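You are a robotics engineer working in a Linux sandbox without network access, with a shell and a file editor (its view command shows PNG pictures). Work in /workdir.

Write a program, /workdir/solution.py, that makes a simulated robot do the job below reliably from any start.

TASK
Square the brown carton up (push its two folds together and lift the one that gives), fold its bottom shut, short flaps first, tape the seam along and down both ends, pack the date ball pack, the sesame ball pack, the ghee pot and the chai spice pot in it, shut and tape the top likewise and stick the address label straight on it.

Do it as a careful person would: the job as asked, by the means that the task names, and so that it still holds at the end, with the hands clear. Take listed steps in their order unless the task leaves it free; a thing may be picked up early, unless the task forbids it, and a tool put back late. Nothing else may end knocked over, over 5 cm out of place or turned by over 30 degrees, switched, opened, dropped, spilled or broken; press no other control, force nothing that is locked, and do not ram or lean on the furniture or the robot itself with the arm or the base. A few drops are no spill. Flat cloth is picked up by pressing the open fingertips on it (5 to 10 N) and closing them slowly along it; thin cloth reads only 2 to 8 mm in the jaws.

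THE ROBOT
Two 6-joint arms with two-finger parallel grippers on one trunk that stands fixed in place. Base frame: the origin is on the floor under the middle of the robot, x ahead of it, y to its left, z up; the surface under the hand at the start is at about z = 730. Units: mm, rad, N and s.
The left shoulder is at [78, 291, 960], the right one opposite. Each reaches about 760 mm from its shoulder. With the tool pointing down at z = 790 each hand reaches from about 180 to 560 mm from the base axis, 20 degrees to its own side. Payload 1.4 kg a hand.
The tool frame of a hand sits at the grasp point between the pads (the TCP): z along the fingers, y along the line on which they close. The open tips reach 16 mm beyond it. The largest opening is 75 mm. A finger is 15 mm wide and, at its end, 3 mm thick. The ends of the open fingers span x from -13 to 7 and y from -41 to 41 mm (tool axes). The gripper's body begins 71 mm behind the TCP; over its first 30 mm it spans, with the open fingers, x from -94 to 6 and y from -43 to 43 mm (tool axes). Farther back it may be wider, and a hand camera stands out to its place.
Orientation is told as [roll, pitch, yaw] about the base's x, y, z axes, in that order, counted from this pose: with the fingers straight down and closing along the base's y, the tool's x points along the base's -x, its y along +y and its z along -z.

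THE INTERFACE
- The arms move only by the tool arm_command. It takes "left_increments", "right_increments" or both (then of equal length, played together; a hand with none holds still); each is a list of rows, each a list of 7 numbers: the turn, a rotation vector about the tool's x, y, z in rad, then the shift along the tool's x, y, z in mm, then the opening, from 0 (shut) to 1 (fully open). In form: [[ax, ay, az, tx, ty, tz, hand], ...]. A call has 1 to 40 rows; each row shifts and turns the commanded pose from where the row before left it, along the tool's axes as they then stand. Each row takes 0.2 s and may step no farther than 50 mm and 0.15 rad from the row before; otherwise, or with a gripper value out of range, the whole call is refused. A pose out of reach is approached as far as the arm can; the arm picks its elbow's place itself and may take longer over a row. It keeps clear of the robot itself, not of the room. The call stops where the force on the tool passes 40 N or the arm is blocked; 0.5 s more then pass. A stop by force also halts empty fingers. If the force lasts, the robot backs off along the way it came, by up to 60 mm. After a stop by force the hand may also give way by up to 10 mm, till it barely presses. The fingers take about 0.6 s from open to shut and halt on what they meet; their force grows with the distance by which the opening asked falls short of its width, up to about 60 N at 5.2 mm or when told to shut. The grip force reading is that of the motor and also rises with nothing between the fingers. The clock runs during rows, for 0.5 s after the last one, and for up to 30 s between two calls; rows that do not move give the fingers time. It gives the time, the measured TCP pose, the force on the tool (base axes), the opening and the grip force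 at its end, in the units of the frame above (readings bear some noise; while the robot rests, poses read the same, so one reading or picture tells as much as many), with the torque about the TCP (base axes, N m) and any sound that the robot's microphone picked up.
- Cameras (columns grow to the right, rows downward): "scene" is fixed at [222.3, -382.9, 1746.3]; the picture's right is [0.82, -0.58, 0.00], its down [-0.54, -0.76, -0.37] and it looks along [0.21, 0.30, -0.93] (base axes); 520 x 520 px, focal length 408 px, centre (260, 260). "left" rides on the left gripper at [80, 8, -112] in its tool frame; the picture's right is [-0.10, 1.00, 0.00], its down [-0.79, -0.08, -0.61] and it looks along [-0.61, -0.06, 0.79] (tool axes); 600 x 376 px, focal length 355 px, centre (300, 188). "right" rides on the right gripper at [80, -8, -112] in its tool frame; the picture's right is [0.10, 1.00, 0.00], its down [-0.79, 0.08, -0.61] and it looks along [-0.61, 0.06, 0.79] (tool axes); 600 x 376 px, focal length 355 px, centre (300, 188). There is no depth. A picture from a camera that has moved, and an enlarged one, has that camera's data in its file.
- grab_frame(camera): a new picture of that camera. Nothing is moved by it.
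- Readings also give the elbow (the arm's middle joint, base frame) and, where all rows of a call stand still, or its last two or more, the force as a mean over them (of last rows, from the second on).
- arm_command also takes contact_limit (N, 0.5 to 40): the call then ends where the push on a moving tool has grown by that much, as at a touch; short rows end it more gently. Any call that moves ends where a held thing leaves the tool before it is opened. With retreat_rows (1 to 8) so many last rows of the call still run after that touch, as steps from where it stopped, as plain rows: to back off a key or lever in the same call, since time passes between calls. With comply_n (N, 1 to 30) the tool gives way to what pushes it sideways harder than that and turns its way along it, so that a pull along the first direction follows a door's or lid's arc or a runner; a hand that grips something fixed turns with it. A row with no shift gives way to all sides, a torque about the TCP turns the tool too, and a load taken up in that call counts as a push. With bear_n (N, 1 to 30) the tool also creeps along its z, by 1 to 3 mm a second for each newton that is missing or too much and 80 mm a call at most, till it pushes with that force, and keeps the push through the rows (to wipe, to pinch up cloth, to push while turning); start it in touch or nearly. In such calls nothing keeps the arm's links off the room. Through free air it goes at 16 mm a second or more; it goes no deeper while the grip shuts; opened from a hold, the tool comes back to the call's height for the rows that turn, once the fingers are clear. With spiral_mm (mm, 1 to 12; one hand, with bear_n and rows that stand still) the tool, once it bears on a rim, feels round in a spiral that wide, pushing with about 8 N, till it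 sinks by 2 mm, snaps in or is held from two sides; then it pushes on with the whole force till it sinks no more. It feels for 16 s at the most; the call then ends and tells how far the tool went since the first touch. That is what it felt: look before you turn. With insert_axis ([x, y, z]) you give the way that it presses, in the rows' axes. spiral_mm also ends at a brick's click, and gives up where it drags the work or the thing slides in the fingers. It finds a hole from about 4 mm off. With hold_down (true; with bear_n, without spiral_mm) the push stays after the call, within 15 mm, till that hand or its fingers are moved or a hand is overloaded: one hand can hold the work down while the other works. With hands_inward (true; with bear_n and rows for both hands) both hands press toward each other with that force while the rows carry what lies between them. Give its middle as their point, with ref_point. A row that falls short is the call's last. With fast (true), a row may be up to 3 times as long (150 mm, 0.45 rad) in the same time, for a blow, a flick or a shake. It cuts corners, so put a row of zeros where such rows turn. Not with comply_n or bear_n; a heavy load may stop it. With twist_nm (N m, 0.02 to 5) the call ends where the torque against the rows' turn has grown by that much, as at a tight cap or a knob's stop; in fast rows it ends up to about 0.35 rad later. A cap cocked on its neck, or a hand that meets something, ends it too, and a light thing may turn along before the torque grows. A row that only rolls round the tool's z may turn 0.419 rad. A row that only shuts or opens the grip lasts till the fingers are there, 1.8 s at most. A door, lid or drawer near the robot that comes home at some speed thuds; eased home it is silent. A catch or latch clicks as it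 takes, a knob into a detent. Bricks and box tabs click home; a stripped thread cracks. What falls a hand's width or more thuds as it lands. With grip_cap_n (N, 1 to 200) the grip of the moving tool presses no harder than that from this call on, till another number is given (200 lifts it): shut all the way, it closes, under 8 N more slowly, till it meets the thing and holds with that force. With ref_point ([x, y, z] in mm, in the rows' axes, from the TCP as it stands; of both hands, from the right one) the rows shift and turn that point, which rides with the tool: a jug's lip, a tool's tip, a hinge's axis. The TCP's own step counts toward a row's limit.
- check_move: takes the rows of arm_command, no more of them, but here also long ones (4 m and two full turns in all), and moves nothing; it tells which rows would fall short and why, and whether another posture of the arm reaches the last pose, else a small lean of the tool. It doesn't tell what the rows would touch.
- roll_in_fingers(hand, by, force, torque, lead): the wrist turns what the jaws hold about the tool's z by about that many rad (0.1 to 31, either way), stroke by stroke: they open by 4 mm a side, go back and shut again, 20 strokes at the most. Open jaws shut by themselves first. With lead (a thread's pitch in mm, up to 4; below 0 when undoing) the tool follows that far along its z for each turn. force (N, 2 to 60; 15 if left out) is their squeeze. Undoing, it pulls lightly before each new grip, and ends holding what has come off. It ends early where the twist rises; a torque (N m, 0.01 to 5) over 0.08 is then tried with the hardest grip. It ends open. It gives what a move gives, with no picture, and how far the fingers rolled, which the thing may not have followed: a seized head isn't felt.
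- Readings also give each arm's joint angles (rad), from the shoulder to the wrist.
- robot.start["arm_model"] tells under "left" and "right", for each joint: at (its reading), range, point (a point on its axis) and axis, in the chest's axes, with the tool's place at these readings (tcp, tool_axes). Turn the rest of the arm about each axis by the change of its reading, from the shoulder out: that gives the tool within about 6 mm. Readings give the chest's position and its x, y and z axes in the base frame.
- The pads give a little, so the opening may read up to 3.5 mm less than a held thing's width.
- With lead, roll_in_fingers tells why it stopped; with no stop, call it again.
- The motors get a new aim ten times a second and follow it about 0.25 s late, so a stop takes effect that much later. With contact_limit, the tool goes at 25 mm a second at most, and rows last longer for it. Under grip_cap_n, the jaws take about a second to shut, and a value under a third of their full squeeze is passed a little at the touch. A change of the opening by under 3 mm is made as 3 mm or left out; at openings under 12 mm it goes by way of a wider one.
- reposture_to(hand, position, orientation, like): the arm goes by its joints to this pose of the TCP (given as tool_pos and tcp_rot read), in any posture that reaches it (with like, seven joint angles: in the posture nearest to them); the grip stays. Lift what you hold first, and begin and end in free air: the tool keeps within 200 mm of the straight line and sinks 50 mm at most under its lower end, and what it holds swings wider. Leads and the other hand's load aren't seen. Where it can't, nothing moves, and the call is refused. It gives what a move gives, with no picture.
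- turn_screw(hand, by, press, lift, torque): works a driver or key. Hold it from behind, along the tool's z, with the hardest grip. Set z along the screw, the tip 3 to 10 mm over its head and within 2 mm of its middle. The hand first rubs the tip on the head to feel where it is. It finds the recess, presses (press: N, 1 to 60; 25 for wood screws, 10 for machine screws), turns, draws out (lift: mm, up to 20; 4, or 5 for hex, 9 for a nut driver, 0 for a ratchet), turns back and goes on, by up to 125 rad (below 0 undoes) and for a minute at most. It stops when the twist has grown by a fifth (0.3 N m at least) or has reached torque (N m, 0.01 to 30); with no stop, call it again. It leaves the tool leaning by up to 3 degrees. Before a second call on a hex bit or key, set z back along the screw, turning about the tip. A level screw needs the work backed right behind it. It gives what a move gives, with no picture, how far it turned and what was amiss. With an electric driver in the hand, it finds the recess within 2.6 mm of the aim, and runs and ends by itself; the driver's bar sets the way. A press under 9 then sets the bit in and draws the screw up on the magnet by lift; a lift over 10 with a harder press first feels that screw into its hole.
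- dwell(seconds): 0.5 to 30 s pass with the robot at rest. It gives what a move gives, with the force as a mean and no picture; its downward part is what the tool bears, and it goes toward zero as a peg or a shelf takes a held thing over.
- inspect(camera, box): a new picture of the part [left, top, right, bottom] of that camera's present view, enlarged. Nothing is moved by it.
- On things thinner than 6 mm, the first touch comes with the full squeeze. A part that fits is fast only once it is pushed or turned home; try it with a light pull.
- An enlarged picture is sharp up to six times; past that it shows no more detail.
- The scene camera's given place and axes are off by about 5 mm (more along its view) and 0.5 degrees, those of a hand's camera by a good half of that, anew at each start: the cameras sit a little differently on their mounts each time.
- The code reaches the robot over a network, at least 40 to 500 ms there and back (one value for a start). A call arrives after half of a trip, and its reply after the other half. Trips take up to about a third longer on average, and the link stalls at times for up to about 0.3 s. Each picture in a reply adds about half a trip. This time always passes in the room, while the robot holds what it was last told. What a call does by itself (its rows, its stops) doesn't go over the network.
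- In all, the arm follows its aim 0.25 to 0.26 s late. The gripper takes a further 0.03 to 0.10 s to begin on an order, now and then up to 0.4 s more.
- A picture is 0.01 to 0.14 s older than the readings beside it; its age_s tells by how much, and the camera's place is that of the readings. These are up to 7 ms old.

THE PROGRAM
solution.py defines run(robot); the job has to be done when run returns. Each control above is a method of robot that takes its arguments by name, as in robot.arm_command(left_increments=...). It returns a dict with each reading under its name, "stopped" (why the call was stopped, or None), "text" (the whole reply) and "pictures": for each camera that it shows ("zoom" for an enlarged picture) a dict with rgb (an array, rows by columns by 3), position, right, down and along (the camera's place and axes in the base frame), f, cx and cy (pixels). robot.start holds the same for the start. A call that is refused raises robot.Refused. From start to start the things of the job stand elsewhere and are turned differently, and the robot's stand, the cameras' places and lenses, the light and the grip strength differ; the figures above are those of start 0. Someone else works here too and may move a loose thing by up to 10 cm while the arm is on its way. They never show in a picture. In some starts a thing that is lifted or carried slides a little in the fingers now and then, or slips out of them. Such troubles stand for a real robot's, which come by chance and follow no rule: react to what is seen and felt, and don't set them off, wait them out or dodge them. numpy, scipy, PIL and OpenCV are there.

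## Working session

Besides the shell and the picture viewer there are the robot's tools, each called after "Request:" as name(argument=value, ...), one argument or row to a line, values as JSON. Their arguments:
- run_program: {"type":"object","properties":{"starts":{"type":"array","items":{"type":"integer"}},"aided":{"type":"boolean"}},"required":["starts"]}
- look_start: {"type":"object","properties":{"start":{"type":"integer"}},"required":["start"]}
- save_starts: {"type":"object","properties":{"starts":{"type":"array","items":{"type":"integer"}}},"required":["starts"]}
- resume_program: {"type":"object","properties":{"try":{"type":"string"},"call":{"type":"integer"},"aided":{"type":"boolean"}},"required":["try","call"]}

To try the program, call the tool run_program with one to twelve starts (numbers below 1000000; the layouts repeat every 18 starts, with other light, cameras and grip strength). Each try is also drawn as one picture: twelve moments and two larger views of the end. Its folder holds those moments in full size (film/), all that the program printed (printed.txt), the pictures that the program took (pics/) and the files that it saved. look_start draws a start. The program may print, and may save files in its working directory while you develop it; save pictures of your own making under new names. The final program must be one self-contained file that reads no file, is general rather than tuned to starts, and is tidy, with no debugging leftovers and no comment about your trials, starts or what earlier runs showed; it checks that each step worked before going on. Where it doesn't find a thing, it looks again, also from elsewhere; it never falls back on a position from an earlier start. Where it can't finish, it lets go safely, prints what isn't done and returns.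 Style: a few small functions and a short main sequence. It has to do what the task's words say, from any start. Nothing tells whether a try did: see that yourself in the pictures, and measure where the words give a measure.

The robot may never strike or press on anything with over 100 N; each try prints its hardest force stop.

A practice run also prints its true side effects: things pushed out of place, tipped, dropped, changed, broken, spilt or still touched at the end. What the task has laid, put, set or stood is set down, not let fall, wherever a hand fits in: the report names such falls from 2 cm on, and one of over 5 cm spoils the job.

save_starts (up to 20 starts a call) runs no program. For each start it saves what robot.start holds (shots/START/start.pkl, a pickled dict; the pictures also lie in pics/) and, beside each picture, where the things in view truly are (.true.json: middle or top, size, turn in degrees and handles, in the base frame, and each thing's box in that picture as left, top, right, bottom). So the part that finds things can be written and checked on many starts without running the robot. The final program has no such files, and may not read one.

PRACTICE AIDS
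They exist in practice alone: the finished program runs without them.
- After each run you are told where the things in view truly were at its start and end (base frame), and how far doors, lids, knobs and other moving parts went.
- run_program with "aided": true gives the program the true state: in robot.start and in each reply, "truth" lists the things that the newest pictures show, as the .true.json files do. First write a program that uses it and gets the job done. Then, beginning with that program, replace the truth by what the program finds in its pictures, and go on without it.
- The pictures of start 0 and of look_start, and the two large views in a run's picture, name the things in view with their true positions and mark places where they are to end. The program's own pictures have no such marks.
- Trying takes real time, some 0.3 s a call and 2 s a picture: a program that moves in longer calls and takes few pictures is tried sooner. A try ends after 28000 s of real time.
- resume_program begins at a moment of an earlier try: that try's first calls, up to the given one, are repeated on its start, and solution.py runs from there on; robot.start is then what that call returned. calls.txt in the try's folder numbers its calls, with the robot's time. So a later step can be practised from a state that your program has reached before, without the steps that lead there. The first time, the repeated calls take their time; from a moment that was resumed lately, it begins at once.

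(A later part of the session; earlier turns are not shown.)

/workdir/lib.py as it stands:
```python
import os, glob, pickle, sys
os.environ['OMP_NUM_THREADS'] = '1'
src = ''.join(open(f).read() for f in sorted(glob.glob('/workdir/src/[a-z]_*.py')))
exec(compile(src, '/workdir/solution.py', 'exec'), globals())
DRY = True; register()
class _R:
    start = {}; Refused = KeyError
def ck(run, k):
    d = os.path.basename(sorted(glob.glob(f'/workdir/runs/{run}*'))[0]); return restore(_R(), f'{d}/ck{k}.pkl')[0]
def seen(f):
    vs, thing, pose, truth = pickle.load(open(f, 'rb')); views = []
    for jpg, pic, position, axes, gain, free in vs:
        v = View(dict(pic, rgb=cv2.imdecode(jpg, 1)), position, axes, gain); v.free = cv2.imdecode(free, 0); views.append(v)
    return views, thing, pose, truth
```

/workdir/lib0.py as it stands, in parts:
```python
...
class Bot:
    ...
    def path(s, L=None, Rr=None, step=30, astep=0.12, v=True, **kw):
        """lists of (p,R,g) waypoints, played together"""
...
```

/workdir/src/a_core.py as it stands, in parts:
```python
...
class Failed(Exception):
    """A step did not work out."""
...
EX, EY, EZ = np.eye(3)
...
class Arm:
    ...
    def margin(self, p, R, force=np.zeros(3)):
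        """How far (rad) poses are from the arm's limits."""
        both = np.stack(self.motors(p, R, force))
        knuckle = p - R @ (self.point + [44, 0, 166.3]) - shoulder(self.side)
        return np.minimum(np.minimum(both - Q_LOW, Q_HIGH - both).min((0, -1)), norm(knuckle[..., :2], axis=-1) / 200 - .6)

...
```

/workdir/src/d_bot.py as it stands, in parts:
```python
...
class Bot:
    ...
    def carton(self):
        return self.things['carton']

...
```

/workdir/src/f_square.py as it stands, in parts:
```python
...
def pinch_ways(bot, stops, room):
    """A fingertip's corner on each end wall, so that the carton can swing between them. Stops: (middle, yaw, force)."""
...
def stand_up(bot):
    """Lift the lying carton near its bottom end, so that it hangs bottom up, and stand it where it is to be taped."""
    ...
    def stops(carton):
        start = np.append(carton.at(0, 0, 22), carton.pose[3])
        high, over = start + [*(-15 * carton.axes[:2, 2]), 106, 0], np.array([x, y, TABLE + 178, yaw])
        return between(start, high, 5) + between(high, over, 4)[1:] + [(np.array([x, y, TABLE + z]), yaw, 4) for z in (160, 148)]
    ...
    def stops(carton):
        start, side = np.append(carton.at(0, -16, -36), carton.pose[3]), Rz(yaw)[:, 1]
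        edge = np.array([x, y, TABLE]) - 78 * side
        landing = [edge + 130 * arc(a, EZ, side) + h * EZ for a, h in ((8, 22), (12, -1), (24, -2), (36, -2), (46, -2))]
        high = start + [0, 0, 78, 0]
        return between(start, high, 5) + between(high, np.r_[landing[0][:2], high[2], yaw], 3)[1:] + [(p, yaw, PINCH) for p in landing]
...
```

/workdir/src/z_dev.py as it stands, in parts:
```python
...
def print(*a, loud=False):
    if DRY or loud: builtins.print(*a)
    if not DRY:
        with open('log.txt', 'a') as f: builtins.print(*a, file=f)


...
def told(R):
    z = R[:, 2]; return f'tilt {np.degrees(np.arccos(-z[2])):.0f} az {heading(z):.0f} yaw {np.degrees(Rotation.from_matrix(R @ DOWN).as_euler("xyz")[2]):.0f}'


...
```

View /workdir/v/a.png

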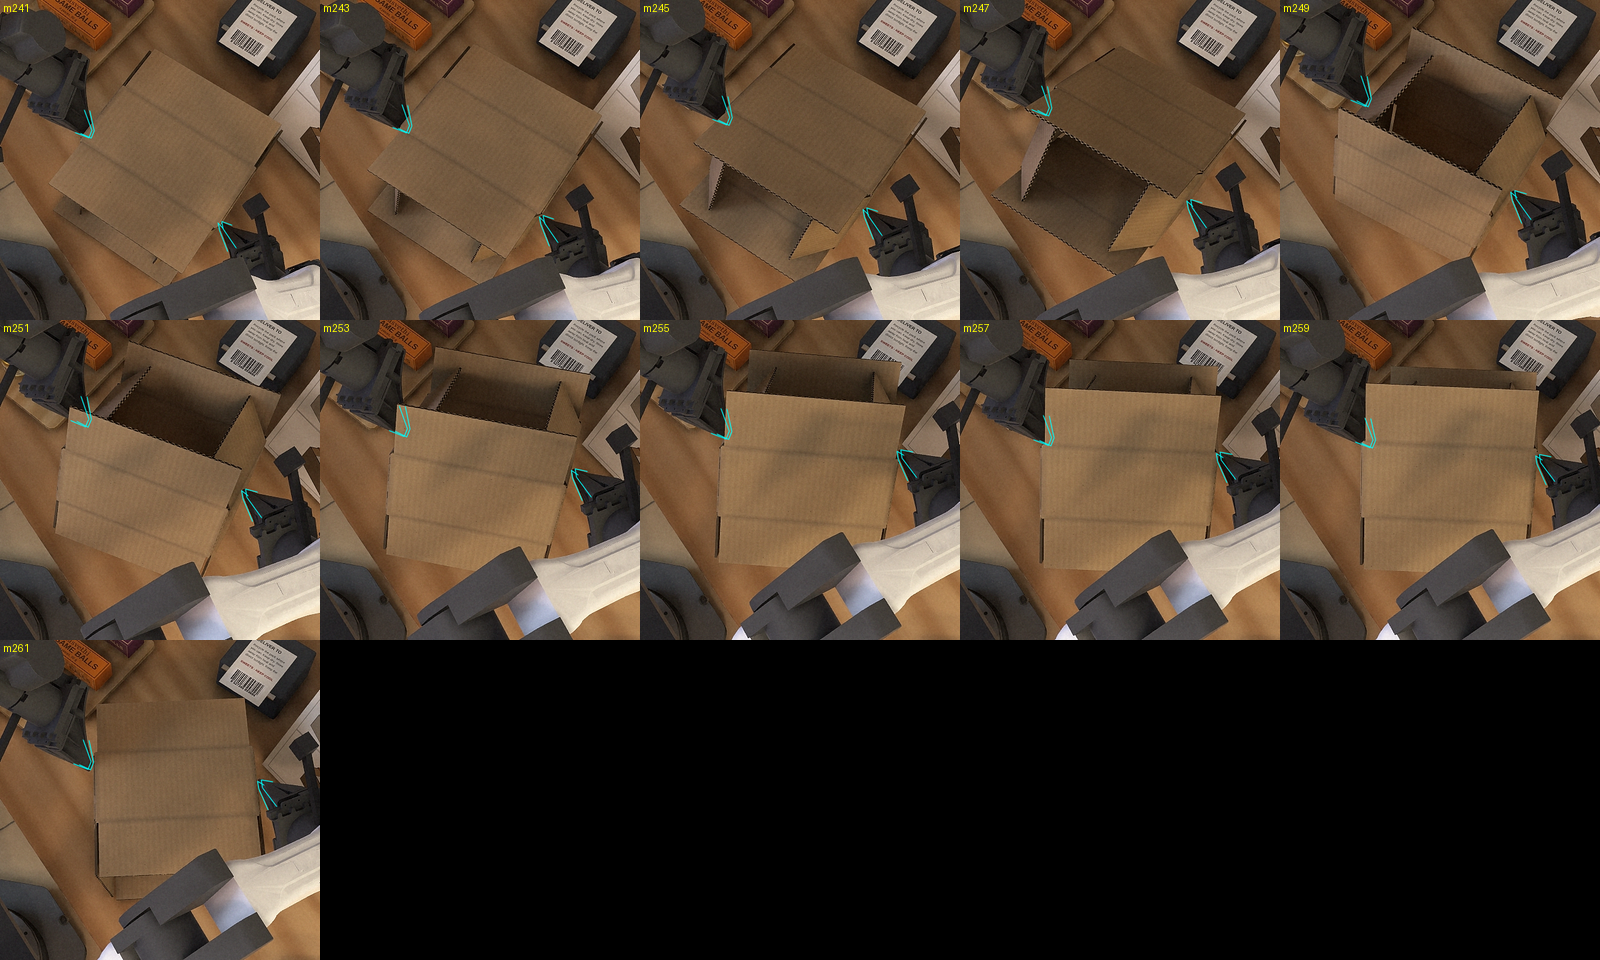

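```bash
cd /workdir; cat > /tmp/su.py <<'E'
import sys; sys.path.insert(0,'/workdir')
from lib import *
import lib
for run in ('080_start0', '080_start2', '080_start3'):
    bot = ck(run, 8); got = {}
    def grab(bot, stops, room): got['p'] = pinch_ways(bot, stops(bot.carton), room); raise Failed()
    lib.lead = grab
    try: stand_up(bot)
    except Failed: pass
    print(run, bot.carton.pose, bot.station)
    for a, b in zip(*got['p'].values()):
        o = ''
        for arm, w in zip(bot.arms, (a, b)):
            out = w['out']; side = np.cross(EZ, out); R = w['R']
            o += f" | {told(R)} out@R {np.round(out @ R, 2).tolist()} m {arm.margin(w['p'], R, w['force']):.2f}"
        print(o)
E
python3 /tmp/su.py
```

```text
080_start0 [ 418.  -113.   809.   109.5] [ 450. -100.  136.]
 | tilt 42 az -45 yaw 34 out@R [-0.24, 0.76, -0.6] m 0.44 | tilt 42 az 90 yaw -110 out@R [-0.59, 0.5, -0.63] m 0.59
 | tilt 42 az -45 yaw 34 out@R [-0.24, 0.76, -0.6] m 0.52 | tilt 42 az 90 yaw -110 out@R [-0.59, 0.5, -0.63] m 0.53
 | tilt 42 az -45 yaw 34 out@R [-0.24, 0.76, -0.6] m 0.54 | tilt 42 az 90 yaw -110 out@R [-0.59, 0.5, -0.63] m 0.51
 | tilt 42 az -45 yaw 34 out@R [-0.24, 0.76, -0.6] m 0.58 | tilt 42 az 90 yaw -110 out@R [-0.59, 0.5, -0.63] m 0.51
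 | tilt 42 az -45 yaw 34 out@R [-0.24, 0.76, -0.6] m 0.62 | tilt 42 az 90 yaw -110 out@R [-0.59, 0.5, -0.63] m 0.50
 | tilt 42 az -45 yaw 34 out@R [-0.24, 0.76, -0.6] m 0.68 | tilt 42 az 90 yaw -110 out@R [-0.59, 0.5, -0.63] m 0.45
 | tilt 42 az -45 yaw 34 out@R [-0.24, 0.76, -0.6] m 0.75 | tilt 42 az 90 yaw -110 out@R [-0.59, 0.5, -0.63] m 0.36
 | tilt 42 az -45 yaw 34 out@R [-0.09, 0.76, -0.64] m 0.74 | tilt 42 az 90 yaw -110 out@R [-0.51, 0.63, -0.59] m 0.34
 | tilt 42 az -45 yaw 34 out@R [0.06, 0.75, -0.66] m 0.71 | tilt 42 az 90 yaw -110 out@R [-0.42, 0.74, -0.53] m 0.32
 | tilt 42 az -45 yaw 34 out@R [0.21, 0.71, -0.67] m 0.72 | tilt 42 az 90 yaw -110 out@R [-0.31, 0.83, -0.46] m 0.28
 | tilt 42 az -45 yaw 34 out@R [0.21, 0.71, -0.67] m 0.69 | tilt 42 az 90 yaw -110 out@R [-0.31, 0.83, -0.46] m 0.31
 | tilt 42 az -45 yaw 34 out@R [0.21, 0.71, -0.67] m 0.66 | tilt 42 az 90 yaw -110 out@R [-0.31, 0.83, -0.46] m 0.31
 | tilt 42 az -45 yaw 34 out@R [0.21, 0.71, -0.67] m 0.55 | tilt 42 az 90 yaw -110 out@R [-0.31, 0.83, -0.46] m 0.33
080_start2 [ 377.5 -127.   809.   103. ] [ 450. -130.  134.]
 | tilt 42 az -75 yaw -154 out@R [0.23, -0.71, -0.67] m 0.30 | tilt 56 az 81 yaw -110 out@R [-0.48, 0.42, -0.77] m 0.48
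 | tilt 42 az -75 yaw -154 out@R [0.23, -0.71, -0.67] m 0.34 | tilt 56 az 81 yaw -110 out@R [-0.48, 0.42, -0.77] m 0.46
 | tilt 42 az -75 yaw -154 out@R [0.23, -0.71, -0.67] m 0.33 | tilt 56 az 81 yaw -110 out@R [-0.48, 0.42, -0.77] m 0.43
 | tilt 42 az -75 yaw -154 out@R [0.23, -0.71, -0.67] m 0.32 | tilt 56 az 81 yaw -110 out@R [-0.48, 0.42, -0.77] m 0.43
 | tilt 42 az -75 yaw -154 out@R [0.23, -0.71, -0.67] m 0.31 | tilt 56 az 81 yaw -110 out@R [-0.48, 0.42, -0.77] m 0.43
 | tilt 42 az -75 yaw -154 out@R [0.23, -0.71, -0.67] m 0.30 | tilt 56 az 81 yaw -110 out@R [-0.48, 0.42, -0.77] m 0.42
 | tilt 42 az -75 yaw -154 out@R [0.23, -0.71, -0.67] m 0.29 | tilt 56 az 81 yaw -110 out@R [-0.48, 0.42, -0.77] m 0.42
 | tilt 42 az -75 yaw -154 out@R [0.05, -0.75, -0.66] m 0.29 | tilt 56 az 81 yaw -110 out@R [-0.41, 0.58, -0.7] m 0.41
 | tilt 42 az -75 yaw -154 out@R [-0.13, -0.76, -0.63] m 0.32 | tilt 56 az 81 yaw -110 out@R [-0.34, 0.72, -0.61] m 0.40
 | tilt 42 az -75 yaw -154 out@R [-0.3, -0.75, -0.59] m 0.33 | tilt 56 az 81 yaw -110 out@R [-0.25, 0.83, -0.5] m 0.39
 | tilt 42 az -75 yaw -154 out@R [-0.3, -0.75, -0.59] m 0.33 | tilt 56 az 81 yaw -110 out@R [-0.25, 0.83, -0.5] m 0.39
 | tilt 42 az -75 yaw -154 out@R [-0.3, -0.75, -0.59] m 0.33 | tilt 56 az 81 yaw -110 out@R [-0.25, 0.83, -0.5] m 0.39
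 | tilt 42 az -75 yaw -154 out@R [-0.3, -0.75, -0.59] m 0.35 | tilt 56 az 81 yaw -110 out@R [-0.25, 0.83, -0.5] m 0.41
080_start3 [ 396.5 -199.5  809.   115.9] [ 430. -200.  128.]
 | tilt 63 az -103 yaw -170 out@R [-0.22, -0.69, -0.69] m 0.48 | tilt 49 az 80 yaw -108 out@R [-0.48, 0.63, -0.61] m 0.54
 | tilt 63 az -103 yaw -170 out@R [-0.22, -0.69, -0.69] m 0.50 | tilt 49 az 80 yaw -108 out@R [-0.48, 0.63, -0.61] m 0.59
 | tilt 63 az -103 yaw -170 out@R [-0.22, -0.69, -0.69] m 0.50 | tilt 49 az 80 yaw -108 out@R [-0.48, 0.63, -0.61] m 0.58
 | tilt 63 az -103 yaw -170 out@R [-0.22, -0.69, -0.69] m 0.49 | tilt 49 az 80 yaw -108 out@R [-0.48, 0.63, -0.61] m 0.52
 | tilt 63 az -103 yaw -170 out@R [-0.22, -0.69, -0.69] m 0.49 | tilt 49 az 80 yaw -108 out@R [-0.48, 0.63, -0.61] m 0.44
 | tilt 63 az -103 yaw -170 out@R [-0.22, -0.69, -0.69] m 0.48 | tilt 49 az 80 yaw -108 out@R [-0.48, 0.63, -0.61] m 0.36
 | tilt 63 az -103 yaw -170 out@R [-0.22, -0.69, -0.69] m 0.47 | tilt 49 az 80 yaw -108 out@R [-0.48, 0.63, -0.61] m 0.28
 | tilt 63 az -103 yaw -170 out@R [-0.27, -0.71, -0.65] m 0.47 | tilt 49 az 80 yaw -108 out@R [-0.45, 0.68, -0.58] m 0.28
 | tilt 63 az -103 yaw -170 out@R [-0.32, -0.72, -0.61] m 0.47 | tilt 49 az 80 yaw -108 out@R [-0.41, 0.73, -0.54] m 0.28
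 | tilt 63 az -103 yaw -170 out@R [-0.37, -0.74, -0.56] m 0.47 | tilt 49 az 80 yaw -108 out@R [-0.37, 0.78, -0.5] m 0.27
 | tilt 63 az -103 yaw -170 out@R [-0.37, -0.74, -0.56] m 0.46 | tilt 49 az 80 yaw -108 out@R [-0.37, 0.78, -0.5] m 0.34
 | tilt 63 az -103 yaw -170 out@R [-0.37, -0.74, -0.56] m 0.46 | tilt 49 az 80 yaw -108 out@R [-0.37, 0.78, -0.5] m 0.38
 | tilt 63 az -103 yaw -170 out@R [-0.37, -0.74, -0.56] m 0.45 | tilt 49 az 80 yaw -108 out@R [-0.37, 0.78, -0.5] m 0.32
```

```bash
cd /workdir && ls && wc -l src/*.py
```

```text
D.npy
cal1.py
cal2.py
cal3.py
cal4.py
cal5.py
data.py
dry.py
dry2.py
ed.py
exp.py
f.sh
kin.py
lay.py
lib.py
lib0.py
lib1.py
m.sh
mk.sh
mont.py
obs8.pkl
old
pics
plot.py
r.sh
rect.py
runs
shots
solution.py
src
start0
t.py
t2.py
t3.py
t4.py
t5.py
t6.py
tools1.py
v
  354 src/a_core.py
  164 src/b_see.py
  141 src/c_things.py
  149 src/d_bot.py
  210 src/e_look.py
  219 src/f_square.py
  130 src/g_fold.py
  165 src/h_gun.py
   84 src/i_pack.py
   67 src/j_label.py
   16 src/k_main.py
  226 src/z_dev.py
 1925 total
```

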